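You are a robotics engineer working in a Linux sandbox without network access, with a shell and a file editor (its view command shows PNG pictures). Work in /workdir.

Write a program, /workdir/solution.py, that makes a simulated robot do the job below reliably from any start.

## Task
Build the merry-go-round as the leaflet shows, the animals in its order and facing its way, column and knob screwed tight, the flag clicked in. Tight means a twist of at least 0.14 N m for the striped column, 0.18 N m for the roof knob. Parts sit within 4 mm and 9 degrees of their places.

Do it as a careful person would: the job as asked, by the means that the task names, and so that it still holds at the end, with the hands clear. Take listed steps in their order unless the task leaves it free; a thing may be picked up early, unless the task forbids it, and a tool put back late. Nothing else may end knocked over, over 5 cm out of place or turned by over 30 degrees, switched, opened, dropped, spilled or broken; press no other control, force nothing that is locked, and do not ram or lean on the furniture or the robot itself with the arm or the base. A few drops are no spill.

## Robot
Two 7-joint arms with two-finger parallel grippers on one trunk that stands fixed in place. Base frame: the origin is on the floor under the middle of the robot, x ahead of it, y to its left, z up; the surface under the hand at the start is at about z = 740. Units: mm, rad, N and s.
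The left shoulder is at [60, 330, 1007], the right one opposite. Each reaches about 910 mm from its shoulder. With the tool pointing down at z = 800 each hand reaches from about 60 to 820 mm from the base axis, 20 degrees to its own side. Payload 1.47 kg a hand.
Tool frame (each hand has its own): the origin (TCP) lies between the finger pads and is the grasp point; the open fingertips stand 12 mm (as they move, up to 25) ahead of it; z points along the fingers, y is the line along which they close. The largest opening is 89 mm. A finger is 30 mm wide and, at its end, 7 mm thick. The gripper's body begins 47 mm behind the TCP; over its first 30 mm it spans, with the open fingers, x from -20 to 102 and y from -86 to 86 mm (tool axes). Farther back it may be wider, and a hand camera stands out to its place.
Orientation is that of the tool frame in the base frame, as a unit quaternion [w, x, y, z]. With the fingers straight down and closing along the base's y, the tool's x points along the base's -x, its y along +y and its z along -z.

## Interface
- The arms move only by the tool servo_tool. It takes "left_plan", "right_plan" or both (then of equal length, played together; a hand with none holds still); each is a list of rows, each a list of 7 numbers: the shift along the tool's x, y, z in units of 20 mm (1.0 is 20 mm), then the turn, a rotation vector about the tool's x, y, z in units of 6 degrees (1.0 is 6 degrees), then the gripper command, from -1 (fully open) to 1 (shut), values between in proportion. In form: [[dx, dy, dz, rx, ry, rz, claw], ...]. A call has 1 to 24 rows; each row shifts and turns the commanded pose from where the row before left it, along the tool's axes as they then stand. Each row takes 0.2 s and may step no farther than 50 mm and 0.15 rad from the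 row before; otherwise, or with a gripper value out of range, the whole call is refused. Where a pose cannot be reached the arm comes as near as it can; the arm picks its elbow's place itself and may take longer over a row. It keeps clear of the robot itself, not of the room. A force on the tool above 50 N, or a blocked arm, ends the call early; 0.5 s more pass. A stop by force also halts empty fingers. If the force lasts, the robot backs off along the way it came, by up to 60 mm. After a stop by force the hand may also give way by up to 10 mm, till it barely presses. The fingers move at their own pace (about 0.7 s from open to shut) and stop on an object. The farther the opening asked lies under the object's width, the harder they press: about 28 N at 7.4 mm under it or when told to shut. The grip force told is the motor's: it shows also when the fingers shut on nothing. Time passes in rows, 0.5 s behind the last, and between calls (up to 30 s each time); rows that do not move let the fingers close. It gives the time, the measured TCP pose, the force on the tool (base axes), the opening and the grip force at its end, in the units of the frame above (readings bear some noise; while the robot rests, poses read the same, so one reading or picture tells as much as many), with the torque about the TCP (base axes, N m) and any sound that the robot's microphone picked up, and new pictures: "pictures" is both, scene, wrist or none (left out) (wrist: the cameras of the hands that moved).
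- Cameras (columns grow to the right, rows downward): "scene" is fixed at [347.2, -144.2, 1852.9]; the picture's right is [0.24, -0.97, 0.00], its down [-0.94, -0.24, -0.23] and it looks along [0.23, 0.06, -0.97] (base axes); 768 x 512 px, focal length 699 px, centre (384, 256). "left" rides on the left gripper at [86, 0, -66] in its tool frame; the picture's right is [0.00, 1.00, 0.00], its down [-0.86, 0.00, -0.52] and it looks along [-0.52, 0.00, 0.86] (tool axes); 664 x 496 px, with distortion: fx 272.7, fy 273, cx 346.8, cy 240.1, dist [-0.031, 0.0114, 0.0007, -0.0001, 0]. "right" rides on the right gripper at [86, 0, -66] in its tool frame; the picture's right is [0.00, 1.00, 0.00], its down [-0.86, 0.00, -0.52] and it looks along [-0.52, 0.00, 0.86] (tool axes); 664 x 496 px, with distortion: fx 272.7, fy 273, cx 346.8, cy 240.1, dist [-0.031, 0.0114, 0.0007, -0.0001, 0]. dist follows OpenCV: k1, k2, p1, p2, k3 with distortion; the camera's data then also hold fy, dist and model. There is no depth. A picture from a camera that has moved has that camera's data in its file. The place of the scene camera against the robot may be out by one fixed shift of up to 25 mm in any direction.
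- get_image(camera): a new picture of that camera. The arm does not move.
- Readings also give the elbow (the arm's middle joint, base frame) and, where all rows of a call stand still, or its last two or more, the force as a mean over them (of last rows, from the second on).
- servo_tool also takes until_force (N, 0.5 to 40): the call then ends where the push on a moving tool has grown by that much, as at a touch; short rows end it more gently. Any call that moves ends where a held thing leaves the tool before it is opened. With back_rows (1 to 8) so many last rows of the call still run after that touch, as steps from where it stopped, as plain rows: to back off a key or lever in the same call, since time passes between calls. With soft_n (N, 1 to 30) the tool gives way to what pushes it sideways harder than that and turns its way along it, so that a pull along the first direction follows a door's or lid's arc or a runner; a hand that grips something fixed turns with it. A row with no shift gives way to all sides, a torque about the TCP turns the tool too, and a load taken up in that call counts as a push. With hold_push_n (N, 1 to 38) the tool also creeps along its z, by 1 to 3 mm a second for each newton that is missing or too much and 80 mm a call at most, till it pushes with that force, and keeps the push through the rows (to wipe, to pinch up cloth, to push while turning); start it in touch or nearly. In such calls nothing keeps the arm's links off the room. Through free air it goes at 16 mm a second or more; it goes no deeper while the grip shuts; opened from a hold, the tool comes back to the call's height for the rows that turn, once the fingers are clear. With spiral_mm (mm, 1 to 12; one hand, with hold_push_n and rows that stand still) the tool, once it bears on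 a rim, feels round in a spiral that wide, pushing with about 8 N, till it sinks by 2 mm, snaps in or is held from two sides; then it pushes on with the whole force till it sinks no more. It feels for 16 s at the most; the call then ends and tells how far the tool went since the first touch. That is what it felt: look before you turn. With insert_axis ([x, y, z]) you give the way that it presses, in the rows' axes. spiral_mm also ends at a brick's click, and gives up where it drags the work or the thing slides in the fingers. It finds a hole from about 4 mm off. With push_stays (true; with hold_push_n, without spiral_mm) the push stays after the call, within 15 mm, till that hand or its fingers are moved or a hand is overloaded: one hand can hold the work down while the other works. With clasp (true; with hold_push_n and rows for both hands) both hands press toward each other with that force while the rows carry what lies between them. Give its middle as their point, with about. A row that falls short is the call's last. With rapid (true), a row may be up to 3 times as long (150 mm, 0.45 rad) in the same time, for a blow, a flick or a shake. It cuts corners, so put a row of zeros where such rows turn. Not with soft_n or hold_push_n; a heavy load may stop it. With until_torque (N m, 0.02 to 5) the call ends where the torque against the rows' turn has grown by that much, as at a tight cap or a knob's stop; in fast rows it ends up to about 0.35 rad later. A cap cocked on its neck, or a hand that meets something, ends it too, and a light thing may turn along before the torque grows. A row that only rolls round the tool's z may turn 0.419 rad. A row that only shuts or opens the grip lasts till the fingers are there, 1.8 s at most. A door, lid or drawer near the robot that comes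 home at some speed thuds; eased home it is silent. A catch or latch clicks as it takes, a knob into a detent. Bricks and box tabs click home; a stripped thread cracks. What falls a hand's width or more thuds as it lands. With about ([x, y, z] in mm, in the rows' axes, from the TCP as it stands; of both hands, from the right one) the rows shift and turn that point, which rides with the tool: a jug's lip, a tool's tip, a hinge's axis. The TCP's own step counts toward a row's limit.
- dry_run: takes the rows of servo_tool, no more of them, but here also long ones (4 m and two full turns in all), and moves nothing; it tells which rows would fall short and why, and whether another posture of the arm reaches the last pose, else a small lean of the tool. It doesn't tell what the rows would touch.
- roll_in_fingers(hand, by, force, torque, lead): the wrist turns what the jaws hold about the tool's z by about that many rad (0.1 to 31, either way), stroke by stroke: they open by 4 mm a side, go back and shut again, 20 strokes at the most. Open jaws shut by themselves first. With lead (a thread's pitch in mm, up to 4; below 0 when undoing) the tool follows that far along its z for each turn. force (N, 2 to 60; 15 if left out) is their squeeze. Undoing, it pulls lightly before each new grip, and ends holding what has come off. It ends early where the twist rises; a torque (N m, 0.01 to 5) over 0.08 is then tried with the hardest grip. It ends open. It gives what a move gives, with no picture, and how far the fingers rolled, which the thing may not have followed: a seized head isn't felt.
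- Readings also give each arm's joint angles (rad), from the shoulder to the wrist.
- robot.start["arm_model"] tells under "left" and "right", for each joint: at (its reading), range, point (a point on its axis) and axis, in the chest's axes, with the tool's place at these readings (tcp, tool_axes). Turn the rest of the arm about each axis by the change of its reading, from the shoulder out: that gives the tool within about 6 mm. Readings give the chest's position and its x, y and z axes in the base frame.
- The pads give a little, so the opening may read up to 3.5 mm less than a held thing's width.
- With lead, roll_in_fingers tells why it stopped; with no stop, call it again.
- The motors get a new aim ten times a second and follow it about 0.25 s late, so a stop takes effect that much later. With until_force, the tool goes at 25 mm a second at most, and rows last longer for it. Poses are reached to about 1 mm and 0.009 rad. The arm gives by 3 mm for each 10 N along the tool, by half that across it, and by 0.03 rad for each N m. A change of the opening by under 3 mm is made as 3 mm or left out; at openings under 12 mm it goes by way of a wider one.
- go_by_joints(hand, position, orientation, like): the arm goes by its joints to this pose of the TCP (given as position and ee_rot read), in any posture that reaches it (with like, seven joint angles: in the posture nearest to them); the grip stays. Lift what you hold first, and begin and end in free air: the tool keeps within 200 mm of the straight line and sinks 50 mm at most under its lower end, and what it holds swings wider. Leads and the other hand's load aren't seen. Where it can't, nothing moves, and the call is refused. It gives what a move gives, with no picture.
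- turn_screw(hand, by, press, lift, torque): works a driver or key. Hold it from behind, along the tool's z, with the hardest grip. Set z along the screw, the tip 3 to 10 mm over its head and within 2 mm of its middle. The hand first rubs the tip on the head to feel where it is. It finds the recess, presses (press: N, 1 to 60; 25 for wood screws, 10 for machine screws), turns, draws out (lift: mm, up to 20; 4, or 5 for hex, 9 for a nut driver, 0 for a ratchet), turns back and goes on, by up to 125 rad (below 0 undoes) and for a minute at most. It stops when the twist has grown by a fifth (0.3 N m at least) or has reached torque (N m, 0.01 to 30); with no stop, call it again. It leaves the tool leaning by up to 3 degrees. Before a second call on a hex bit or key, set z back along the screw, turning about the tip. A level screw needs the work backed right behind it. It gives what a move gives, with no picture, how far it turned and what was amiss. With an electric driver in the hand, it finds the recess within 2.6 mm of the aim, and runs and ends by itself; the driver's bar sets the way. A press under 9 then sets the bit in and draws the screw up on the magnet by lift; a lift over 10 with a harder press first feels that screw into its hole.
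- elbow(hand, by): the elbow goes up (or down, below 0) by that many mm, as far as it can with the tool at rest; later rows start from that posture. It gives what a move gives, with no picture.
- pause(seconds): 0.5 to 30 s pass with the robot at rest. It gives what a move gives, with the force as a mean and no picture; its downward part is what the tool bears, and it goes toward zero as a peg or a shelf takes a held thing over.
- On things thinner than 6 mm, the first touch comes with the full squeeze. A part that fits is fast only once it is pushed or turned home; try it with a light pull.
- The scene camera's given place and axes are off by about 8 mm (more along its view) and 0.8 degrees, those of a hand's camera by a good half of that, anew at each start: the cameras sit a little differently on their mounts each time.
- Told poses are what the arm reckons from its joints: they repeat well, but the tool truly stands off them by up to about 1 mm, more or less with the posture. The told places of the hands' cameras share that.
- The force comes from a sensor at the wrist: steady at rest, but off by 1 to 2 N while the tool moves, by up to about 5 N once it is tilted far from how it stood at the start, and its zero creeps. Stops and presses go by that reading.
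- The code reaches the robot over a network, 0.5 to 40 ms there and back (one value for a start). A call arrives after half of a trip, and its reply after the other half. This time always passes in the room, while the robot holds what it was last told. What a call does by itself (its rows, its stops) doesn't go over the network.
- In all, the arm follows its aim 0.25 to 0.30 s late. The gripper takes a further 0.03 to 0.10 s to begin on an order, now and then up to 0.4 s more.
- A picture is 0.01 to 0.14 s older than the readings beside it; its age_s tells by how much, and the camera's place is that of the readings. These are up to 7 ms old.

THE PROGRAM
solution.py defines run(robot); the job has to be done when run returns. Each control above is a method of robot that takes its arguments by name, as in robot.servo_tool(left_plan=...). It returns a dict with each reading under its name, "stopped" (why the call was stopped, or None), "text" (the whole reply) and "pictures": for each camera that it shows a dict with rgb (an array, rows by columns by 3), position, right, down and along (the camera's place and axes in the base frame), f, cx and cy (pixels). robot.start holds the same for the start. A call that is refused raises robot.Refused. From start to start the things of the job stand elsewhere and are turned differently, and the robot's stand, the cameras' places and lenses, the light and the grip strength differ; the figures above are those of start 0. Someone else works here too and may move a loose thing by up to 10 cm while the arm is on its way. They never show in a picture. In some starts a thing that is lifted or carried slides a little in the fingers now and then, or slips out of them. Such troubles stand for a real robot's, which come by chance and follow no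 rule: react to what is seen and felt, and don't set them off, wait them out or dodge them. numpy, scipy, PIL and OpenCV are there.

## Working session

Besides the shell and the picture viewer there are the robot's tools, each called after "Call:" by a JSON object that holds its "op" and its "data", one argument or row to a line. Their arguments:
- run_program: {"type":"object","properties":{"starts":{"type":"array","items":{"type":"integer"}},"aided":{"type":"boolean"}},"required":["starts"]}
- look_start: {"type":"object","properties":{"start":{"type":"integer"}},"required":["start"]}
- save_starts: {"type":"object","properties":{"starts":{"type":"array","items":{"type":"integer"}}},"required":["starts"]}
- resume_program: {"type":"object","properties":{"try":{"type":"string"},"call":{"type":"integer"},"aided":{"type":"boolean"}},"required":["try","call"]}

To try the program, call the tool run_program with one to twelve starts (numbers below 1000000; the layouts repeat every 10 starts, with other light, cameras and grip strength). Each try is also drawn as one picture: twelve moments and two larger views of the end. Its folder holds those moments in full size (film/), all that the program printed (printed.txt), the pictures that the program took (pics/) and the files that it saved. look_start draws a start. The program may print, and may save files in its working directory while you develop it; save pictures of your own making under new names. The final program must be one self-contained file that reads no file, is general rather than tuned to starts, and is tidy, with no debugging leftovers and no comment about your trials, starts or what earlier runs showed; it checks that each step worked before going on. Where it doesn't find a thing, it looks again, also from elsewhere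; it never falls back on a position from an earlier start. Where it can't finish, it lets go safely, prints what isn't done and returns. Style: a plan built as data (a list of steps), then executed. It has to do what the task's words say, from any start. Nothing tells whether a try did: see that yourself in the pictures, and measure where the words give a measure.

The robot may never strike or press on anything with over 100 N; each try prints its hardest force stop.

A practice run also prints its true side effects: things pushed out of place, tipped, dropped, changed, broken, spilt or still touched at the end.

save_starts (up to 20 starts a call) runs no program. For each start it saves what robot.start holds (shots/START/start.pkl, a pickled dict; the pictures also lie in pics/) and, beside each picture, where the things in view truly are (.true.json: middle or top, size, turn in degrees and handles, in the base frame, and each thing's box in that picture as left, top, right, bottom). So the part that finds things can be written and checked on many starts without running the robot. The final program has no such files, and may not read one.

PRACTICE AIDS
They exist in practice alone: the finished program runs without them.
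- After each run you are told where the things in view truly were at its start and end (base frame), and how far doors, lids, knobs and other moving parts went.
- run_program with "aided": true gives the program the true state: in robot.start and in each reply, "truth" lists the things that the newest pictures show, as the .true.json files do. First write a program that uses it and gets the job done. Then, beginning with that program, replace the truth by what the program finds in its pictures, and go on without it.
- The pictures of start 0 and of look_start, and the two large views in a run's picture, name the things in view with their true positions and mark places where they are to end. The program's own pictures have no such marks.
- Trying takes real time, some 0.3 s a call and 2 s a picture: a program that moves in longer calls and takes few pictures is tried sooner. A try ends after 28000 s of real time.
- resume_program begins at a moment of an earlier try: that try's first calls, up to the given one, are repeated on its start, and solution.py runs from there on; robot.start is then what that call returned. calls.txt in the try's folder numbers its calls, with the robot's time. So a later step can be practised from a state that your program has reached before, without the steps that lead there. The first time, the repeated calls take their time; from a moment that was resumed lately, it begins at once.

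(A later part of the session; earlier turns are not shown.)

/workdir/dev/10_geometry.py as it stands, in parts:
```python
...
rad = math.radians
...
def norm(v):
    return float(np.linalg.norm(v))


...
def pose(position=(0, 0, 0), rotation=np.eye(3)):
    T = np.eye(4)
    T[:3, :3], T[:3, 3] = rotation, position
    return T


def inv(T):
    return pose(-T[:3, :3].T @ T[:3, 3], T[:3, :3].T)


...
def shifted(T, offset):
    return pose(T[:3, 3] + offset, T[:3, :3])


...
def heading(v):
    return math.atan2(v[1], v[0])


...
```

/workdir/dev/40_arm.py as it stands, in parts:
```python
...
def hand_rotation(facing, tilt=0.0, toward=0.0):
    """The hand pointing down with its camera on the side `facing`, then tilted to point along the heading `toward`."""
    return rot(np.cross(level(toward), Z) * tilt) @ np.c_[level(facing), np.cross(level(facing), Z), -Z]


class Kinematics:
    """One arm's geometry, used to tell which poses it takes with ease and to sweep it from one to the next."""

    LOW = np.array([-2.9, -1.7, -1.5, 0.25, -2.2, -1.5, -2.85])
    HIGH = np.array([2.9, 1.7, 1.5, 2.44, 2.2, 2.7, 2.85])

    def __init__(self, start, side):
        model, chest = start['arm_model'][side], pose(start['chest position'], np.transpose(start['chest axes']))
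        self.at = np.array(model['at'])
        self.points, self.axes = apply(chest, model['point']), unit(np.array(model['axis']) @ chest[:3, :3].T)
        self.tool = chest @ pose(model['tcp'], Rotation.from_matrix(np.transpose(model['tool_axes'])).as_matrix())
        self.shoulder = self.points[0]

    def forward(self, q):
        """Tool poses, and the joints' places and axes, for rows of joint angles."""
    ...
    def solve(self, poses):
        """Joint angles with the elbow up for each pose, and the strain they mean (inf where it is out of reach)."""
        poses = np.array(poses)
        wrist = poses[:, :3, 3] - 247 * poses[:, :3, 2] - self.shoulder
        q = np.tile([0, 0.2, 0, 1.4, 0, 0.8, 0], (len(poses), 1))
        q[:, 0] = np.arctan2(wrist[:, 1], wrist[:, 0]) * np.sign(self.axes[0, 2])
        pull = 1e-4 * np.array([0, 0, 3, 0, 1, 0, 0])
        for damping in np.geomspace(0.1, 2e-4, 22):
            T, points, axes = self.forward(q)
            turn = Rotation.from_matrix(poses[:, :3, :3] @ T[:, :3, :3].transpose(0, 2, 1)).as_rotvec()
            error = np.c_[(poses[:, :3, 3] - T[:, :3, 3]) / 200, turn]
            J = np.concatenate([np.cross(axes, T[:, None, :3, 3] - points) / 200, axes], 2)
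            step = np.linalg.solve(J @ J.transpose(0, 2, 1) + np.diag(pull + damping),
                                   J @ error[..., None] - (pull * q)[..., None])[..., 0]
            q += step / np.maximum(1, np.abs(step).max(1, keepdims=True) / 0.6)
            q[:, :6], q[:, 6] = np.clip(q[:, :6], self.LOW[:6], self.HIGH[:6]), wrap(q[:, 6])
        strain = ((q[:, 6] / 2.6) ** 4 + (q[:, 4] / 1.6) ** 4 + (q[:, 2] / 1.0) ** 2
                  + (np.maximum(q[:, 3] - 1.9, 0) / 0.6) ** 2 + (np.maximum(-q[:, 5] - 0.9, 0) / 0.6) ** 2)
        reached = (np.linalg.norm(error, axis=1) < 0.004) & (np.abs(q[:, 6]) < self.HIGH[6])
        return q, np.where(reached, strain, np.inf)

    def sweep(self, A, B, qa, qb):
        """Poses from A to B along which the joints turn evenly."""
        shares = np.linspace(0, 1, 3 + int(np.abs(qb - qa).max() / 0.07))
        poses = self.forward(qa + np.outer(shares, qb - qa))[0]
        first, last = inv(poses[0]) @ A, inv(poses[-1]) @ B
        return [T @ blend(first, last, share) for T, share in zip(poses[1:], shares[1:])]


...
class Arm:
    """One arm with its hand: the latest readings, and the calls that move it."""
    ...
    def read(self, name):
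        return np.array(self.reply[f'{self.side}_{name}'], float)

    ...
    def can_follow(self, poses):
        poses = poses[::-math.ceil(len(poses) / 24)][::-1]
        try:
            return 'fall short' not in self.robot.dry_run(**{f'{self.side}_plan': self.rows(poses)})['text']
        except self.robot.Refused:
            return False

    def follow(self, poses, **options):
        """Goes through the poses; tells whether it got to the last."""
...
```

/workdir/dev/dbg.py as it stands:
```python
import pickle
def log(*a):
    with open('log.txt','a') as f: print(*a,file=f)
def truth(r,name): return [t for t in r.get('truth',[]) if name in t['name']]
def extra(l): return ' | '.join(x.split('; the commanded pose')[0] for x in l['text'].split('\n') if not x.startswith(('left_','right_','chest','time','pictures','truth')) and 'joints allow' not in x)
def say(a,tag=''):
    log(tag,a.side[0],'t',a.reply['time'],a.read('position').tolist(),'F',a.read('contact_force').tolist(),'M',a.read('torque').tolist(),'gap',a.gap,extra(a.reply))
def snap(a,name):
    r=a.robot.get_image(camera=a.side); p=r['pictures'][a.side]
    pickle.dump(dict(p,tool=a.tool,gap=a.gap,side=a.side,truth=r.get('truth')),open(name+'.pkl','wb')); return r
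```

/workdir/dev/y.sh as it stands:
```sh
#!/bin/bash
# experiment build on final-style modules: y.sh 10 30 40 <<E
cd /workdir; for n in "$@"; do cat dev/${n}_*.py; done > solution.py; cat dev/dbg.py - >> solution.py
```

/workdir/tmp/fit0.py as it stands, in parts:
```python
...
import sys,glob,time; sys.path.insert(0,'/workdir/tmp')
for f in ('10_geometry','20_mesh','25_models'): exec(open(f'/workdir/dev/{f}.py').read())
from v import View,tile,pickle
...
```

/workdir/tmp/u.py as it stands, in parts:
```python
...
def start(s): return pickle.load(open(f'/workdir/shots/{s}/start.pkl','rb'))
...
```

```bash
cd /workdir && cut -c1-260 runs/025_start2/log.txt
```

```text
[0.3203371]
sweep r t 652.5 [449.8, -350.1, 1000.4] F [-0.3, 0.0, 0.6] M [-0.02, -0.06, 0.0] gap 31.6 
[ 2.000e-03 -2.910e-01 -4.500e-02  2.244e+00 -1.700e-02  1.182e+00
 -1.400e-01]
[0.94098025]
sweep r t 661.5 [500.3, -329.7, 999.3] F [-0.6, -0.1, 0.0] M [0.0, -0.1, 0.0] gap 31.6 
[-0.206 -0.117  0.197  2.073  0.026  1.187  2.477]
grip r t 669.4 [611.7, -239.0, 766.8] F [-0.1, -0.5, 0.6] M [0.07, -0.06, 0.01] gap 15.7 
    ('flag', [608.0, -253.0, 805.0], -82.0, 92, [793.0, 817.0])
[inf]
sweep r t 685.5 [499.6, -201.2, 1079.8] F [0.3, -2.8, 2.0] M [-0.17, 0.23, 0.39] gap 15.7 
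[ 0.925 -0.077 -0.911  2.848 -0.511 -1.237  0.112]
over r t 689.2 [574.1, -48.0, 1018.3] F [0.4, -2.9, 2.4] M [-0.2, 0.29, 0.41] gap 15.7 
    ('flag', [587.0, -26.0, 1022.0], 110.0, 3, [991.0, 1053.0]) ('knob', [590.0, -40.0, 972.0], 58.0, 0, [959.0, 985.0])
touch r t 690.6 [574.1, -47.9, 1010.4] F [-0.3, -3.0, 3.0] M [-0.2, 0.29, 0.35] gap 15.7 stopped in row 1 (right hand): the force on the tool changed by as much as was asked
    ('flag', [587.0, -26.0, 1014.0], 110.0, 3, [983.0, 1045.0])
push r t 691.8 [574.1, -48.6, 1009.0] F [0.2, -4.6, 1.6] M [-0.25, 0.33, 0.36] gap 15.7 stopped in row 1 (right hand): the force on the tool changed by as much as was asked
    ('flag', [587.0, -27.0, 1013.0], 110.0, 3, [982.0, 1044.0])
push r t 693.0 [573.5, -49.1, 1001.2] F [-2.6, -5.6, 11.0] M [-0.2, 0.17, 0.34] gap 15.7 
    ('flag', [586.0, -28.0, 1005.0], 110.0, 0, [975.0, 1036.0])
push r t 694.2 [573.3, -49.6, 999.0] F [-7.1, -8.0, 29.9] M [-0.12, 0.0, 0.34] gap 15.7 heard: snap
    ('flag', [586.0, -28.0, 1004.0], 110.0, 0, [974.0, 1035.0])
push r t 695.6 [573.1, -49.6, 998.6] F [-2.5, -3.7, 4.9] M [-0.24, 0.29, 0.43] gap 15.7 heard: pop | stops so far: 1, the hardest at 50 N | stopped in row 1 (right hand): the force on the tool passed its limit at 50 N (the readings are from after the stop)
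    ('flag', [586.0, -28.0, 1004.0], 110.0, 0, [974.0, 1035.0])
pull r t 696.7 [573.1, -49.6, 999.6] F [-1.1, -3.4, 2.6] M [-0.23, 0.28, 0.39] gap 15.7 stops so far: 1, the hardest at 50 N | stopped in row 1 (right hand): the force on the tool changed by as much as was asked
    ('flag', [586.0, -28.0, 1005.0], 110.0, 0, [975.0, 1036.0])
```

```bash
cd /workdir
cat > tmp/k1.py <<'E'
import pickle
for f in ('10_geometry','30_gripper','40_arm'): exec(open(f'/workdir/dev/{f}.py').read())
s=pickle.load(open('shots/2/start.pkl','rb')); K=Kinematics(s,'right'); print(s['arm_model']['right']['range'])
for q4 in (0,0.2,0.4,0.6,1,1.5,2,2.44,2.74,2.9,3.1):
    T,P,A=K.forward(np.array([[0,0,0,q4,0,0,0.]])); print(q4,round(norm(P[0,5]-P[0,1])),P[0,[1,3,5,6]].round().tolist(),T[0,:3,3].round())
E
python3 tmp/k1.py
```

```text
[[-3.05433, 3.05433], [-2.02458, 2.05949], [-3.05433, 3.05433], [-0.05236, 3.15905], [-3.05433, 3.05433], [-1.65806, 3.10669], [-3.05433, 3.05433]]
0 636 [[60.0, -330.0, 1007.0], [112.0, -330.0, 1300.0], [35.0, -330.0, 1643.0], [-41.0, -330.0, 1740.0]] [ -41. -330. 1889.]
0.2 646 [[60.0, -330.0, 1007.0], [112.0, -330.0, 1300.0], [104.0, -330.0, 1651.0], [49.0, -330.0, 1761.0]] [  79. -330. 1908.]
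0.4 649 [[60.0, -330.0, 1007.0], [112.0, -330.0, 1300.0], [174.0, -330.0, 1646.0], [142.0, -330.0, 1765.0]] [ 200. -330. 1903.]
0.6 646 [[60.0, -330.0, 1007.0], [112.0, -330.0, 1300.0], [242.0, -330.0, 1627.0], [234.0, -330.0, 1750.0]] [ 318. -330. 1873.]
1 620 [[60.0, -330.0, 1007.0], [112.0, -330.0, 1300.0], [359.0, -330.0, 1550.0], [399.0, -330.0, 1667.0]] [ 525. -330. 1748.]
1.5 554 [[60.0, -330.0, 1007.0], [112.0, -330.0, 1300.0], [449.0, -330.0, 1402.0], [540.0, -330.0, 1484.0]] [ 689. -330. 1495.]
2 454 [[60.0, -330.0, 1007.0], [112.0, -330.0, 1300.0], [456.0, -330.0, 1228.0], [576.0, -330.0, 1257.0]] [ 712. -330. 1195.]
2.44 343 [[60.0, -330.0, 1007.0], [112.0, -330.0, 1300.0], [393.0, -330.0, 1089.0], [513.0, -330.0, 1064.0]] [ 610. -330.  949.]
2.74 258 [[60.0, -330.0, 1007.0], [112.0, -330.0, 1300.0], [318.0, -330.0, 1015.0], [426.0, -330.0, 956.0]] [ 484. -330.  818.]
2.9 211 [[60.0, -330.0, 1007.0], [112.0, -330.0, 1300.0], [270.0, -330.0, 986.0], [367.0, -330.0, 910.0]] [ 402. -330.  765.]
3.1 151 [[60.0, -330.0, 1007.0], [112.0, -330.0, 1300.0], [204.0, -330.0, 961.0], [284.0, -330.0, 867.0]] [ 290. -330.  718.]
```

```bash
cd /workdir
python3 - <<'E'
import re
p='dev/40_arm.py'; s=open(p).read()
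s=s.replace("LOW = np.array([-2.9, -1.7, -1.5, 0.25, -2.2, -1.5, -2.85])","LOW = np.array([-2.9, -1.7, -1.5, 0.68, -2.2, -1.5, -2.85])")
s=s.replace("HIGH = np.array([2.9, 1.7, 1.5, 2.44, 2.2, 2.7, 2.85])","HIGH = np.array([2.9, 1.7, 1.5, 2.9, 2.2, 2.7, 2.85])")
s=s.replace("""        strain = ((q[:, 6] / 2.6) ** 4 + (q[:, 4] / 1.6) ** 4 + (q[:, 2] / 1.0) ** 2
                  + (np.maximum(q[:, 3] - 1.9, 0) / 0.6) ** 2 + (np.maximum(-q[:, 5] - 0.9, 0) / 0.6) ** 2)""",
"""        strain = ((q[:, 6] / 2.6) ** 4 + (q[:, 4] / 1.6) ** 4 + q[:, 2] ** 2 + ((q[:, 3] - 1.8) / 1.1) ** 6
                  + (np.maximum(-q[:, 5] - 0.9, 0) / 0.6) ** 2)""")
open(p,'w').write(s)
E
mv dev/25_models.py tmp/25_models_param.py; sed -i "s#for f in ('10_geometry','20_mesh','25_models'): exec(open(f'/workdir/dev/{f}.py').read())#for f in ('dev/10_geometry','dev/20_mesh','tmp/25_models_param'): exec(open(f'/workdir/{f}.py').read())#" tmp/fit0.py
dev/y.sh 10 30 40 <<'E'
def run(robot):
    st=robot.start; T0={}
    for side,s in (('right',-1),('left',1)):
        a=Arm(robot,side); K=a.joints; p=st['pictures'][side]
        cam=inv(a.tool)@pose(p['position'],np.transpose([p['right'],p['down'],p['along']]))
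        def go(T,name):
            q,strain=K.solve([T])
            if not np.isfinite(strain[0]): log(name,'no ik'); return
            up=shifted(a.aim,Z*max(0,1040-a.aim[2,3]))
            if np.isfinite(K.solve([up])[1][0]): a.follow([up])
            U=shifted(T,Z*max(0,1040-T[2,3])); qu,su=K.solve([U])
            if not np.isfinite(su[0]): U,qu=T,q
            path=K.sweep(a.aim,U,a.read('joint angles'),qu[0])+[T]
            if not a.can_follow(path): log(name,'cannot'); return
            a.follow(path); r=snap(a,side[0]+name); say(a,name)
            for t in r['truth']:
                T0[t['name']]=t
        home=pose([380,s*400,1100],hand_rotation(-s*1.05,rad(55),-s*1.05))
        for k,(x,y,h,t) in enumerate([(330,170,0,30),(560,170,0,30),(560,430,0.2,30),(330,430,0.3,30)]):
            go(pose([x,s*y,1080],hand_rotation(s*h,rad(t),s*h)),f's{k}')
        def vantage(P,R,d,ang=14):
            ray=cam[:3,:3]@np.array([0,-math.sin(rad(ang)),math.cos(rad(ang))]); return pose(P-R@(cam[:3,3]+d*ray),R)
        B=np.array([t for n,t in T0.items() if 'base' in n][0]['centre']); B[2]=770; az=heading(B-K.shoulder)
        for k,(f,t,w,d) in enumerate([(0,50,0,330),(-100,20,0,290),(0,15,0,270),(100,20,0,290),(60,45,60,330),(-60,45,-60,330)]):
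            go(vantage(B,hand_rotation(az+rad(f),rad(t),az+rad(w)),d),f'c{k}')
        names=['pony','lion','rabbit','elephant','pole','platform'] if s>0 else ['bearing','crown','knob','column','flag','roof ']
        for n in names:
            c=[t for m,t in T0.items() if n in m+' ' and 'holder' not in m and (n!='roof ' or 'striped' in m)]
            if not c: log('unseen',n); continue
            P=np.array(c[0]['centre']); az=heading(P-K.shoulder)
            T=vantage(P,hand_rotation(az,rad(48 if s>0 else 25),az),290 if s>0 else 270); go(T,n.strip())
        go(home,'home')
E
```

```text
(no output)
```

Call:
{"op": "run_program", "data": {
  "starts": [20,21,22,23,24,25,26,27,28,29],
  "aided": true
}}

```text
start 20: the program ran to its end; ended at 191 s after 125 calls; force stops 0; side effects: none; picture: runs/026_start20/film.png
truly, at the start (base frame, mm): merry-go-round base middle [553.0, -40.0, 783.0], turned -96.0 degrees; bearing ring middle [435.0, -475.0, 744.0], turned 82.0 degrees; round platform middle [399.0, 209.0, 756.0], turned -96.0 degrees; square pole middle [723.0, 213.0, 805.0], turned -89.0 degrees; wooden pony middle [611.0, 254.0, 773.0], turned -140.0 degrees; square pole middle [723.0, 158.0, 805.0], turned -89.0 degrees; wooden elephant middle [816.0, 430.0, 770.0], turned -61.0 degrees; square pole middle [724.0, 103.0, 805.0], turned -89.0 degrees; wooden rabbit middle [768.0, 279.0, 774.0], turned 164.0 degrees; square pole middle [724.0, 48.0, 805.0], turned -89.0 degrees; wooden lion middle [438.0, 352.0, 768.0], turned -11.0 degrees; striped roof middle [441.0, -286.0, 763.0], turned 84.0 degrees; crown ring middle [626.0, -467.0, 744.0], turned 79.0 degrees; striped column middle [681.0, -269.0, 756.0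], turned 53.0 degrees; roof knob middle [753.0, -132.0, 753.0], turned -80.0 degrees; peg flag middle [625.0, 109.0, 745.0], turned -18.0 degrees
truly, at the end (base frame, mm): merry-go-round base middle [553.0, -40.0, 783.0], turned -96.0 degrees; bearing ring middle [435.0, -475.0, 744.0], turned 82.0 degrees; round platform middle [399.0, 209.0, 756.0], turned -96.0 degrees; square pole middle [723.0, 213.0, 805.0], turned -89.0 degrees; wooden pony middle [611.0, 254.0, 773.0], turned -140.0 degrees; square pole middle [723.0, 158.0, 805.0], turned -89.0 degrees; wooden elephant middle [816.0, 430.0, 770.0], turned -61.0 degrees; square pole middle [724.0, 103.0, 805.0], turned -89.0 degrees; wooden rabbit middle [768.0, 279.0, 774.0], turned 164.0 degrees; square pole middle [724.0, 48.0, 805.0], turned -89.0 degrees; wooden lion middle [438.0, 352.0, 768.0], turned -11.0 degrees; striped roof middle [441.0, -286.0, 763.0], turned 84.0 degrees; crown ring middle [626.0, -467.0, 744.0], turned 79.0 degrees; striped column middle [681.0, -269.0, 756.0], turned 53.0 degrees; roof knob middle [753.0, -132.0, 753.0], turned -80.0 degrees; peg flag middle [625.0, 109.0, 745.0], turned -18.0 degrees

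start 21: the program ran to its end; ended at 187 s after 125 calls; force stops 0; side effects: none; picture: runs/026_start21/film.png
truly, at the start (base frame, mm): merry-go-round base middle [612.0, -51.0, 783.0], turned -90.0 degrees; bearing ring middle [731.0, -269.0, 744.0], turned -15.0 degrees; round platform middle [522.0, 197.0, 756.0], turned -34.0 degrees; square pole middle [762.0, 308.0, 805.0], turned -92.0 degrees; wooden pony middle [584.0, 383.0, 773.0], turned -177.0 degrees; square pole middle [760.0, 253.0, 805.0], turned -92.0 degrees; wooden elephant middle [461.0, 434.0, 770.0], turned -97.0 degrees; square pole middle [758.0, 198.0, 805.0], turned -92.0 degrees; wooden rabbit middle [689.0, 448.0, 774.0], turned 65.0 degrees; square pole middle [756.0, 143.0, 805.0], turned -92.0 degrees; wooden lion middle [471.0, 517.0, 768.0], turned 12.0 degrees; striped roof middle [575.0, -270.0, 763.0], turned -90.0 degrees; crown ring middle [493.0, -465.0, 744.0], turned -113.0 degrees; striped column middle [829.0, -334.0, 756.0], turned -112.0 degrees; roof knob middle [345.0, -158.0, 753.0], turned -177.0 degrees; peg flag middle [446.0, -97.0, 745.0], turned -78.0 degrees
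truly, at the end (base frame, mm): merry-go-round base middle [612.0, -51.0, 783.0], turned -90.0 degrees; bearing ring middle [731.0, -269.0, 744.0], turned -15.0 degrees; round platform middle [522.0, 197.0, 756.0], turned -34.0 degrees; square pole middle [762.0, 308.0, 805.0], turned -92.0 degrees; wooden pony middle [584.0, 383.0, 773.0], turned -177.0 degrees; square pole middle [760.0, 253.0, 805.0], turned -92.0 degrees; wooden elephant middle [461.0, 434.0, 770.0], turned -97.0 degrees; square pole middle [758.0, 198.0, 805.0], turned -92.0 degrees; wooden rabbit middle [689.0, 448.0, 774.0], turned 65.0 degrees; square pole middle [756.0, 143.0, 805.0], turned -92.0 degrees; wooden lion middle [471.0, 517.0, 768.0], turned 12.0 degrees; striped roof middle [575.0, -270.0, 763.0], turned -90.0 degrees; crown ring middle [493.0, -465.0, 744.0], turned -113.0 degrees; striped column middle [829.0, -334.0, 756.0], turned -112.0 degrees; roof knob middle [345.0, -158.0, 753.0], turned -177.0 degrees; peg flag middle [446.0, -97.0, 745.0], turned -78.0 degrees

start 22: the program ran to its end; ended at 196 s after 125 calls; force stops 0; side effects: none; picture: runs/026_start22/film.png
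truly, at the start (base frame, mm): merry-go-round base middle [590.0, -30.0, 783.0], turned -90.0 degrees; bearing ring middle [397.0, -479.0, 744.0], turned -77.0 degrees; round platform middle [441.0, 199.0, 756.0], turned 76.0 degrees; square pole middle [737.0, 344.0, 805.0], turned -86.0 degrees; wooden pony middle [339.0, 419.0, 773.0], turned 170.0 degrees; square pole middle [741.0, 290.0, 805.0], turned -86.0 degrees; wooden elephant middle [455.0, 372.0, 770.0], turned -151.0 degrees; square pole middle [745.0, 235.0, 805.0], turned -86.0 degrees; wooden rabbit middle [624.0, 416.0, 774.0], turned -179.0 degrees; square pole middle [748.0, 180.0, 805.0], turned -86.0 degrees; wooden lion middle [642.0, 118.0, 768.0], turned -161.0 degrees; striped roof middle [455.0, -274.0, 763.0], turned -113.0 degrees; crown ring middle [496.0, -504.0, 744.0], turned -100.0 degrees; striped column middle [720.0, -510.0, 756.0], turned 16.0 degrees; roof knob middle [758.0, -280.0, 753.0], turned 30.0 degrees; peg flag middle [610.0, -253.0, 745.0], turned -82.0 degrees
truly, at the end (base frame, mm): merry-go-round base middle [590.0, -30.0, 783.0], turned -90.0 degrees; bearing ring middle [397.0, -479.0, 744.0], turned -77.0 degrees; round platform middle [441.0, 199.0, 756.0], turned 76.0 degrees; square pole middle [737.0, 344.0, 805.0], turned -86.0 degrees; wooden pony middle [339.0, 419.0, 773.0], turned 170.0 degrees; square pole middle [741.0, 290.0, 805.0], turned -86.0 degrees; wooden elephant middle [455.0, 372.0, 770.0], turned -151.0 degrees; square pole middle [745.0, 235.0, 805.0], turned -86.0 degrees; wooden rabbit middle [624.0, 416.0, 774.0], turned -179.0 degrees; square pole middle [748.0, 180.0, 805.0], turned -86.0 degrees; wooden lion middle [642.0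, 118.0, 768.0], turned -161.0 degrees; striped roof middle [455.0, -274.0, 763.0], turned -113.0 degrees; crown ring middle [496.0, -504.0, 744.0], turned -100.0 degrees; striped column middle [720.0, -510.0, 756.0], turned 16.0 degrees; roof knob middle [758.0, -280.0, 753.0], turned 30.0 degrees; peg flag middle [610.0, -253.0, 745.0], turned -82.0 degrees

start 23: the program ran to its end; ended at 176 s after 124 calls; force stops 0; side effects: none; picture: runs/026_start23/film.png
truly, at the start (base frame, mm): merry-go-round base middle [588.0, -67.0, 783.0], turned -87.0 degrees; bearing ring middle [631.0, -487.0, 744.0], turned 123.0 degrees; round platform middle [558.0, 169.0, 756.0], turned 88.0 degrees; square pole middle [735.0, 260.0, 805.0], turned -90.0 degrees; wooden pony middle [368.0, 246.0, 773.0], turned -116.0 degrees; square pole middle [735.0, 205.0, 805.0], turned -90.0 degrees; wooden elephant middle [333.0, 335.0, 770.0], turned -3.0 degrees; square pole middle [735.0, 150.0, 805.0], turned -90.0 degrees; wooden rabbit middle [797.0, 339.0, 774.0], turned -94.0 degrees; square pole middle [735.0, 95.0, 805.0], turned -90.0 degrees; wooden lion middle [603.0, 361.0, 768.0], turned -39.0 degrees; striped roof middle [596.0, -323.0, 763.0], turned -87.0 degrees; crown ring middle [589.0, -580.0, 744.0], turned 97.0 degrees; striped column middle [442.0, -221.0, 756.0], turned -83.0 degrees; roof knob middle [759.0, -222.0, 753.0], turned 41.0 degrees; peg flag middle [433.0, -76.0, 745.0], turned -55.0 degrees
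truly, at the end (base frame, mm): merry-go-round base middle [588.0, -67.0, 783.0], turned -87.0 degrees; bearing ring middle [631.0, -487.0, 744.0], turned 123.0 degrees; round platform middle [558.0, 169.0, 756.0], turned 88.0 degrees; square pole middle [735.0, 260.0, 805.0], turned -90.0 degrees; wooden pony middle [368.0, 246.0, 773.0], turned -116.0 degrees; square pole middle [735.0, 205.0, 805.0], turned -90.0 degrees; wooden elephant middle [333.0, 335.0, 770.0], turned -3.0 degrees; square pole middle [735.0, 150.0, 805.0], turned -90.0 degrees; wooden rabbit middle [797.0, 339.0, 774.0], turned -94.0 degrees; square pole middle [735.0, 95.0, 805.0], turned -90.0 degrees; wooden lion middle [603.0, 361.0, 768.0], turned -39.0 degrees; striped roof middle [596.0, -323.0, 763.0], turned -87.0 degrees; crown ring middle [589.0, -580.0, 744.0], turned 97.0 degrees; striped column middle [442.0, -221.0, 756.0], turned -83.0 degrees; roof knob middle [759.0, -222.0, 753.0], turned 41.0 degrees; peg flag middle [433.0, -76.0, 745.0], turned -55.0 degrees

start 24: the program ran to its end; ended at 174 s after 121 calls; force stops 0; side effects: none; picture: runs/026_start24/film.png
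truly, at the start (base frame, mm): merry-go-round base middle [554.0, -33.0, 783.0], turned -85.0 degrees; bearing ring middle [523.0, -451.0, 744.0], turned 54.0 degrees; round platform middle [579.0, 196.0, 756.0], turned 2.0 degrees; square pole middle [741.0, 353.0, 805.0], turned -95.0 degrees; wooden pony middle [474.0, 394.0, 773.0], turned -57.0 degrees; square pole middle [736.0, 299.0, 805.0], turned -95.0 degrees; wooden elephant middle [403.0, 268.0, 770.0], turned 116.0 degrees; square pole middle [732.0, 244.0, 805.0], turned -95.0 degrees; wooden rabbit middle [380.0, 416.0, 774.0], turned -67.0 degrees; square pole middle [727.0, 189.0, 805.0], turned -95.0 degrees; wooden lion middle [623.0, 472.0, 768.0], turned -136.0 degrees; striped roof middle [516.0, -269.0, 763.0], turned -85.0 degrees; crown ring middle [644.0, -510.0, 744.0], turned -20.0 degrees; striped column middle [695.0, -129.0, 756.0], turned -89.0 degrees; roof knob middle [712.0, -341.0, 753.0], turned -92.0 degrees; peg flag middle [742.0, -212.0, 745.0], turned 108.0 degrees
truly, at the end (base frame, mm): merry-go-round base middle [554.0, -33.0, 783.0], turned -85.0 degrees; bearing ring middle [523.0, -451.0, 744.0], turned 54.0 degrees; round platform middle [579.0, 196.0, 756.0], turned 2.0 degrees; square pole middle [741.0, 353.0, 805.0], turned -95.0 degrees; wooden pony middle [474.0, 394.0, 773.0], turned -57.0 degrees; square pole middle [736.0, 299.0, 805.0], turned -95.0 degrees; wooden elephant middle [403.0, 268.0, 770.0], turned 116.0 degrees; square pole middle [732.0, 244.0, 805.0], turned -95.0 degrees; wooden rabbit middle [380.0, 416.0, 774.0], turned -67.0 degrees; square pole middle [727.0, 189.0, 805.0], turned -95.0 degrees; wooden lion middle [623.0, 472.0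, 768.0], turned -136.0 degrees; striped roof middle [516.0, -269.0, 763.0], turned -85.0 degrees; crown ring middle [644.0, -510.0, 744.0], turned -20.0 degrees; striped column middle [695.0, -129.0, 756.0], turned -89.0 degrees; roof knob middle [712.0, -341.0, 753.0], turned -92.0 degrees; peg flag middle [742.0, -212.0, 745.0], turned 108.0 degrees

start 25: the program ran to its end; ended at 187 s after 119 calls; force stops 0; side effects: none; picture: runs/026_start25/film.png
truly, at the start (base frame, mm): merry-go-round base middle [590.0, -30.0, 783.0], turned -90.0 degrees; bearing ring middle [354.0, -335.0, 744.0], turned -97.0 degrees; round platform middle [570.0, 187.0, 756.0], turned -3.0 degrees; square pole middle [752.0, 299.0, 805.0], turned -92.0 degrees; wooden pony middle [378.0, 306.0, 773.0], turned -96.0 degrees; square pole middle [750.0, 244.0, 805.0], turned -92.0 degrees; wooden elephant middle [572.0, 476.0, 770.0], turned 58.0 degrees; square pole middle [749.0, 189.0, 805.0], turned -92.0 degrees; wooden rabbit middle [580.0, 374.0, 774.0], turned 179.0 degrees; square pole middle [747.0, 134.0, 805.0], turned -92.0 degrees; wooden lion middle [717.0, 412.0, 768.0], turned 101.0 degrees; striped roof middle [599.0, -286.0, 763.0], turned -100.0 degrees; crown ring middle [429.0, -85.0, 744.0], turned 70.0 degrees; striped column middle [411.0, -396.0, 756.0], turned 120.0 degrees; roof knob middle [728.0, -430.0, 753.0], turned 78.0 degrees; peg flag middle [771.0, -238.0, 745.0], turned 157.0 degrees
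truly, at the end (base frame, mm): merry-go-round base middle [590.0, -30.0, 783.0], turned -90.0 degrees; bearing ring middle [354.0, -335.0, 744.0], turned -97.0 degrees; round platform middle [570.0, 187.0, 756.0], turned -3.0 degrees; square pole middle [752.0, 299.0, 805.0], turned -92.0 degrees; wooden pony middle [378.0, 306.0, 773.0], turned -96.0 degrees; square pole middle [750.0, 244.0, 805.0], turned -92.0 degrees; wooden elephant middle [572.0, 476.0, 770.0], turned 58.0 degrees; square pole middle [749.0, 189.0, 805.0], turned -92.0 degrees; wooden rabbit middle [580.0, 374.0, 774.0], turned 179.0 degrees; square pole middle [747.0, 134.0, 805.0], turned -92.0 degrees; wooden lion middle [717.0, 412.0, 768.0], turned 101.0 degrees; striped roof middle [599.0, -286.0, 763.0], turned -100.0 degrees; crown ring middle [429.0, -85.0, 744.0], turned 70.0 degrees; striped column middle [411.0, -396.0, 756.0], turned 120.0 degrees; roof knob middle [728.0, -430.0, 753.0], turned 78.0 degrees; peg flag middle [771.0, -238.0, 745.0], turned 157.0 degrees

start 26: the program ran to its end; ended at 188 s after 128 calls; force stops 0; side effects: none; picture: runs/026_start26/film.png
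truly, at the start (base frame, mm): merry-go-round base middle [517.0, -13.0, 783.0], turned 0.0 degrees; bearing ring middle [800.0, -312.0, 744.0], turned -166.0 degrees; round platform middle [419.0, 234.0, 756.0], turned 68.0 degrees; square pole middle [736.0, 231.0, 805.0], turned -87.0 degrees; wooden pony middle [480.0, 455.0, 773.0], turned 100.0 degrees; square pole middle [740.0, 176.0, 805.0], turned -87.0 degrees; wooden elephant middle [560.0, 418.0, 770.0], turned -122.0 degrees; square pole middle [743.0, 121.0, 805.0], turned -87.0 degrees; wooden rabbit middle [665.0, 144.0, 774.0], turned 108.0 degrees; square pole middle [746.0, 66.0, 805.0], turned -87.0 degrees; wooden lion middle [716.0, 326.0, 768.0], turned -29.0 degrees; striped roof middle [550.0, -263.0, 763.0], turned -110.0 degrees; crown ring middle [380.0, -336.0, 744.0], turned 64.0 degrees; striped column middle [827.0, -462.0, 756.0], turned 10.0 degrees; roof knob middle [713.0, -238.0, 753.0], turned 169.0 degrees; peg flag middle [744.0, -133.0, 745.0], turned -40.0 degrees
truly, at the end (base frame, mm): merry-go-round base middle [517.0, -13.0, 783.0], turned 0.0 degrees; bearing ring middle [800.0, -312.0, 744.0], turned -166.0 degrees; round platform middle [419.0, 234.0, 756.0], turned 68.0 degrees; square pole middle [736.0, 231.0, 805.0], turned -87.0 degrees; wooden pony middle [480.0, 455.0, 773.0], turned 100.0 degrees; square pole middle [740.0, 176.0, 805.0], turned -87.0 degrees; wooden elephant middle [560.0, 418.0, 770.0], turned -122.0 degrees; square pole middle [743.0, 121.0, 805.0], turned -87.0 degrees; wooden rabbit middle [665.0, 144.0, 774.0], turned 108.0 degrees; square pole middle [746.0, 66.0, 805.0], turned -87.0 degrees; wooden lion middle [716.0, 326.0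, 768.0], turned -29.0 degrees; striped roof middle [550.0, -263.0, 763.0], turned -110.0 degrees; crown ring middle [380.0, -336.0, 744.0], turned 64.0 degrees; striped column middle [827.0, -462.0, 756.0], turned 10.0 degrees; roof knob middle [713.0, -238.0, 753.0], turned 169.0 degrees; peg flag middle [744.0, -133.0, 745.0], turned -40.0 degrees

start 27: the program ran to its end; ended at 177 s after 120 calls; force stops 0; side effects: none; picture: runs/026_start27/film.png
truly, at the start (base frame, mm): merry-go-round base middle [623.0, -166.0, 783.0], turned -98.0 degrees; bearing ring middle [714.0, -581.0, 744.0], turned 17.0 degrees; round platform middle [482.0, 76.0, 756.0], turned 171.0 degrees; square pole middle [746.0, 219.0, 805.0], turned -98.0 degrees; wooden pony middle [824.0, 214.0, 773.0], turned 69.0 degrees; square pole middle [738.0, 164.0, 805.0], turned -98.0 degrees; wooden elephant middle [637.0, 323.0, 770.0], turned -20.0 degrees; square pole middle [731.0, 110.0, 805.0], turned -98.0 degrees; wooden rabbit middle [486.0, 386.0, 774.0], turned -135.0 degrees; square pole middle [723.0, 55.0, 805.0], turned -98.0 degrees; wooden lion middle [405.0, 242.0, 768.0], turned -119.0 degrees; striped roof middle [424.0, -479.0, 763.0], turned 169.0 degrees; crown ring middle [830.0, -412.0, 744.0], turned -84.0 degrees; striped column middle [638.0, -449.0, 756.0], turned -94.0 degrees; roof knob middle [401.0, -231.0, 753.0], turned 14.0 degrees; peg flag middle [673.0, 160.0, 745.0], turned 123.0 degrees
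truly, at the end (base frame, mm): merry-go-round base middle [623.0, -166.0, 783.0], turned -98.0 degrees; bearing ring middle [714.0, -581.0, 744.0], turned 17.0 degrees; round platform middle [482.0, 76.0, 756.0], turned 171.0 degrees; square pole middle [746.0, 219.0, 805.0], turned -98.0 degrees; wooden pony middle [824.0, 214.0, 773.0], turned 69.0 degrees; square pole middle [738.0, 164.0, 805.0], turned -98.0 degrees; wooden elephant middle [637.0, 323.0, 770.0], turned -20.0 degrees; square pole middle [731.0, 110.0, 805.0], turned -98.0 degrees; wooden rabbit middle [486.0, 386.0, 774.0], turned -135.0 degrees; square pole middle [723.0, 55.0, 805.0], turned -98.0 degrees; wooden lion middle [405.0, 242.0, 768.0], turned -119.0 degrees; striped roof middle [424.0, -479.0, 763.0], turned 169.0 degrees; crown ring middle [830.0, -412.0, 744.0], turned -84.0 degrees; striped column middle [638.0, -449.0, 756.0], turned -94.0 degrees; roof knob middle [401.0, -231.0, 753.0], turned 14.0 degrees; peg flag middle [673.0, 160.0, 745.0], turned 123.0 degrees

start 28: the program ran to its end; ended at 193 s after 128 calls; force stops 0; side effects: none; picture: runs/026_start28/film.png
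truly, at the start (base frame, mm): merry-go-round base middle [580.0, -52.0, 783.0], turned 93.0 degrees; bearing ring middle [755.0, -482.0, 744.0], turned 51.0 degrees; round platform middle [599.0, 216.0, 756.0], turned -83.0 degrees; square pole middle [753.0, 359.0, 805.0], turned -92.0 degrees; wooden pony middle [517.0, 407.0, 773.0], turned 148.0 degrees; square pole middle [751.0, 304.0, 805.0], turned -92.0 degrees; wooden elephant middle [359.0, 178.0, 770.0], turned 129.0 degrees; square pole middle [749.0, 249.0, 805.0], turned -92.0 degrees; wooden rabbit middle [604.0, 418.0, 774.0], turned -123.0 degrees; square pole middle [747.0, 194.0, 805.0], turned -92.0 degrees; wooden lion middle [774.0, 472.0, 768.0], turned 111.0 degrees; striped roof middle [555.0, -290.0, 763.0], turned -91.0 degrees; crown ring middle [573.0, -452.0, 744.0], turned 40.0 degrees; striped column middle [394.0, -428.0, 756.0], turned 4.0 degrees; roof knob middle [747.0, -206.0, 753.0], turned -67.0 degrees; peg flag middle [728.0, -66.0, 745.0], turned 162.0 degrees
truly, at the end (base frame, mm): merry-go-round base middle [580.0, -52.0, 783.0], turned 93.0 degrees; bearing ring middle [755.0, -482.0, 744.0], turned 51.0 degrees; round platform middle [599.0, 216.0, 756.0], turned -83.0 degrees; square pole middle [753.0, 359.0, 805.0], turned -92.0 degrees; wooden pony middle [517.0, 407.0, 773.0], turned 148.0 degrees; square pole middle [751.0, 304.0, 805.0], turned -92.0 degrees; wooden elephant middle [359.0, 178.0, 770.0], turned 129.0 degrees; square pole middle [749.0, 249.0, 805.0], turned -92.0 degrees; wooden rabbit middle [604.0, 418.0, 774.0], turned -123.0 degrees; square pole middle [747.0, 194.0, 805.0], turned -92.0 degrees; wooden lion middle [774.0, 472.0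, 768.0], turned 111.0 degrees; striped roof middle [555.0, -290.0, 763.0], turned -91.0 degrees; crown ring middle [573.0, -452.0, 744.0], turned 40.0 degrees; striped column middle [394.0, -428.0, 756.0], turned 4.0 degrees; roof knob middle [747.0, -206.0, 753.0], turned -67.0 degrees; peg flag middle [728.0, -66.0, 745.0], turned 162.0 degrees

start 29: the program ran to its end; ended at 213 s after 133 calls; force stops 0; side effects: none; picture: runs/026_start29/film.png
truly, at the start (base frame, mm): merry-go-round base middle [530.0, 76.0, 783.0], turned -71.0 degrees; bearing ring middle [748.0, -104.0, 744.0], turned 43.0 degrees; round platform middle [448.0, 370.0, 756.0], turned -98.0 degrees; square pole middle [765.0, 415.0, 805.0], turned -91.0 degrees; wooden pony middle [816.0, 547.0, 773.0], turned -159.0 degrees; square pole middle [764.0, 360.0, 805.0], turned -91.0 degrees; wooden elephant middle [667.0, 456.0, 770.0], turned 7.0 degrees; square pole middle [763.0, 305.0, 805.0], turned -91.0 degrees; wooden rabbit middle [514.0, 581.0, 774.0], turned 19.0 degrees; square pole middle [762.0, 250.0, 805.0], turned -91.0 degrees; wooden lion middle [398.0, 548.0, 768.0], turned 61.0 degrees; striped roof middle [539.0, -305.0, 763.0], turned -78.0 degrees; crown ring middle [742.0, -423.0, 744.0], turned -91.0 degrees; striped column middle [730.0, 70.0, 756.0], turned -110.0 degrees; roof knob middle [531.0, -114.0, 753.0], turned -163.0 degrees; peg flag middle [650.0, 321.0, 745.0], turned 158.0 degrees
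truly, at the end (base frame, mm): merry-go-round base middle [530.0, 76.0, 783.0], turned -71.0 degrees; bearing ring middle [748.0, -104.0, 744.0], turned 43.0 degrees; round platform middle [448.0, 370.0, 756.0], turned -98.0 degrees; square pole middle [765.0, 415.0, 805.0], turned -91.0 degrees; wooden pony middle [816.0, 547.0, 773.0], turned -159.0 degrees; square pole middle [764.0, 360.0, 805.0], turned -91.0 degrees; wooden elephant middle [667.0, 456.0, 770.0], turned 7.0 degrees; square pole middle [763.0, 305.0, 805.0], turned -91.0 degrees; wooden rabbit middle [514.0, 581.0, 774.0], turned 19.0 degrees; square pole middle [762.0, 250.0, 805.0], turned -91.0 degrees; wooden lion middle [398.0, 548.0, 768.0], turned 61.0 degrees; striped roof middle [539.0, -305.0, 763.0], turned -78.0 degrees; crown ring middle [742.0, -423.0, 744.0], turned -91.0 degrees; striped column middle [730.0, 70.0, 756.0], turned -110.0 degrees; roof knob middle [531.0, -114.0, 753.0], turned -163.0 degrees; peg flag middle [650.0, 321.0, 745.0], turned 158.0 degrees
```

```bash
cd /workdir; grep -h -E "no ik|cannot|unseen|stopped|reach" runs/026_*/log.txt | cut -c1-100 | sort | uniq -c; cat > tmp/pk.py <<'E'
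import sys,pickle,cv2,numpy as np
cols,sc=int(sys.argv[1]),float(sys.argv[2]); ims=[]
for f in sys.argv[3:]:
    im=cv2.resize(pickle.load(open(f,'rb'))['rgb'][:340,:,::-1].copy(),None,fx=sc,fy=sc,interpolation=cv2.INTER_AREA); cv2.putText(im,f[-22:-4],(4,12),0,0.4,(255,255,0)); ims.append(im)
while len(ims)%cols: ims.append(0*ims[0])
cv2.imwrite('/workdir/tmp/a.png',np.vstack([np.hstack(ims[i:i+cols]) for i in range(0,len(ims),cols)]))
E
cd runs/026_start27; python3 ../../tmp/pk.py 3 0.75 ls0.pkl ls1.pkl ls2.pkl rs0.pkl rs1.pkl rs2.pkl rc0.pkl rc1.pkl rc4.pkl lpony.pkl rflag.pkl rhome.pkl
```

```text
      3 bearing no ik
     14 c0 no ik
      4 c5 cannot
      1 c5 r t 66.0 [465.9, 6.1, 1001.5] F [-0.2, 0.0, -0.1] M [0.01, -0.03, -0.03] gap 88.8 right hand out 
      3 column no ik
      2 crown no ik
      8 elephant no ik
      2 knob no ik
      6 lion no ik
     10 platform no ik
      8 pony no ik
      6 rabbit no ik
      3 roof no ikTraceback (most recent call last):
  File "/workdir/runs/026_start27/../../tmp/pk.py", line 4, in <module>
    im=cv2.resize(pickle.load(open(f,'rb'))['rgb'][:340,:,::-1].copy(),None,fx=sc,fy=sc,interpolation=cv2.INTER_AREA); cv2.putText(im,f[-22:-4],(4,12),0,0.4,(255,255,0)); ims.append(im)
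                              ~~~~^^^^^^^^
FileNotFoundError: [Errno 2] No such file or directory: 'rc0.pkl'
```

View /workdir/tmp/a.png

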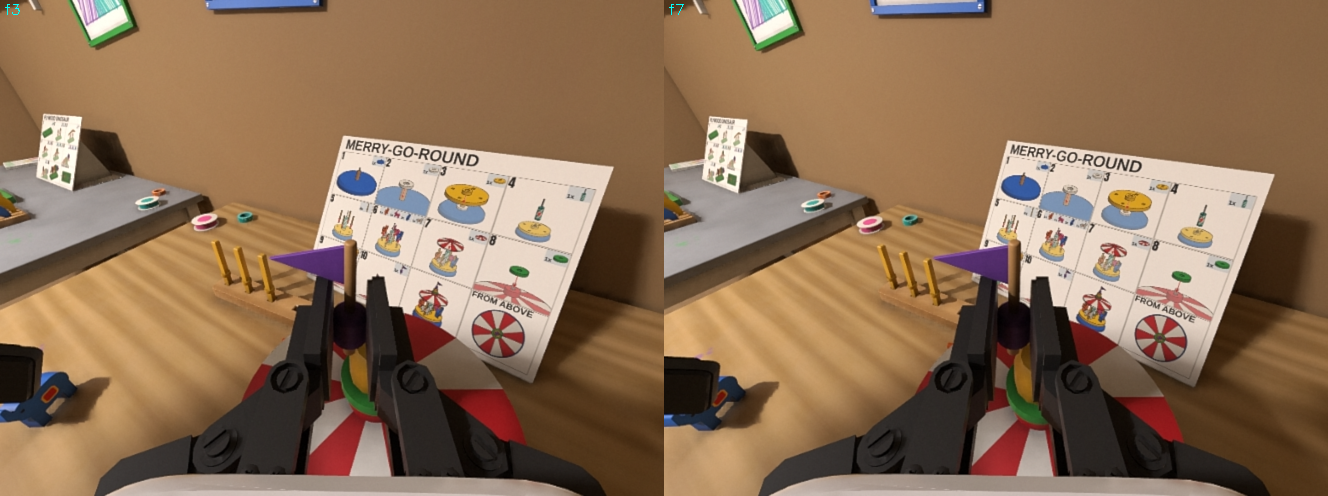

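```bash
cd /workdir/runs/026_start27; python3 ../../tmp/pk.py 3 0.75 ls0.pkl ls1.pkl ls2.pkl rs0.pkl rs1.pkl rs2.pkl rc2.pkl rc1.pkl rc4.pkl lpony.pkl rflag.pkl rhome.pkl
```

```text
(no output)
```

View /workdir/tmp/a.png

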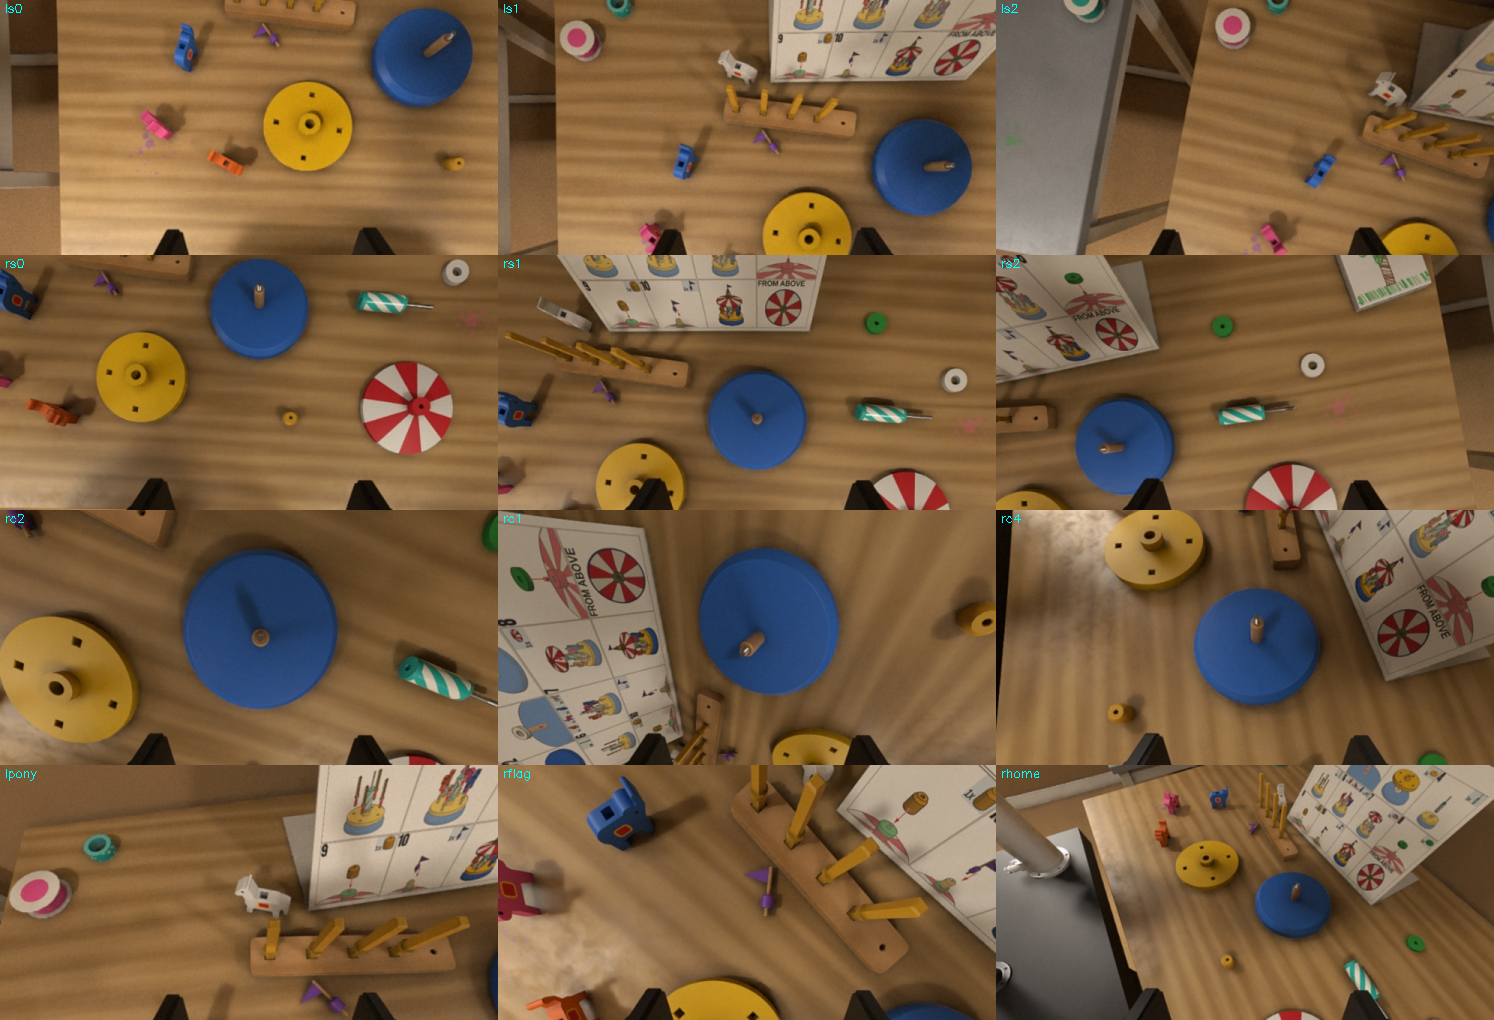

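```bash
cd /workdir; python3 - <<'E'
import pickle,glob
seen={}
for f in sorted(glob.glob('runs/026_start2*/*.pkl')):
    for t in pickle.load(open(f,'rb'))['truth']:
        seen.setdefault(t['name'],{})[f[14:16]]=t
for n,v in seen.items():
    if any(k in n for k in('leaf','holder')): print(n,[(s,t['centre'],t['size'],t['yaw'],t['tilt'],t['foot_top_z']) for s,t in v.items()])
    else: print(n,len(v),list(v.values())[0]['size'],{k:x for k,x in list(v.values())[0].items() if k not in('name','centre','size','yaw','tilt','foot_top_z','box')})
E
grep -rh -o "merry-go-round leaflet[^}]*" runs/*/pics/*.true.json shots/*/pics/*.true.json 2>/dev/null | head -3; ls runs/026_start27/pics | head -5; du -sh runs
```

```text
merry-go-round base 10 [200.0, 200.0, 87.0] {}
bearing ring 10 [48.0, 48.0, 8.0] {}
round platform 10 [182.0, 182.0, 33.0] {}
square pole 10 [18.0, 18.0, 114.0] {}
wooden pony 10 [74.0, 20.0, 66.0] {}
wooden elephant 10 [65.0, 20.0, 61.0] {}
wooden rabbit 10 [67.0, 20.0, 67.0] {}
wooden lion 10 [72.0, 20.0, 57.0] {}
striped roof 10 [192.0, 192.0, 46.0] {}
crown ring 10 [42.0, 42.0, 8.0] {}
striped column 10 [32.0, 32.0, 153.0] {}
roof knob 10 [30.0, 30.0, 26.0] {}
peg flag 10 [42.0, 16.0, 61.0] {}
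000_left.json
000_left.png
000_right.json
000_right.png
000_scene.json
1.1G	runs
```

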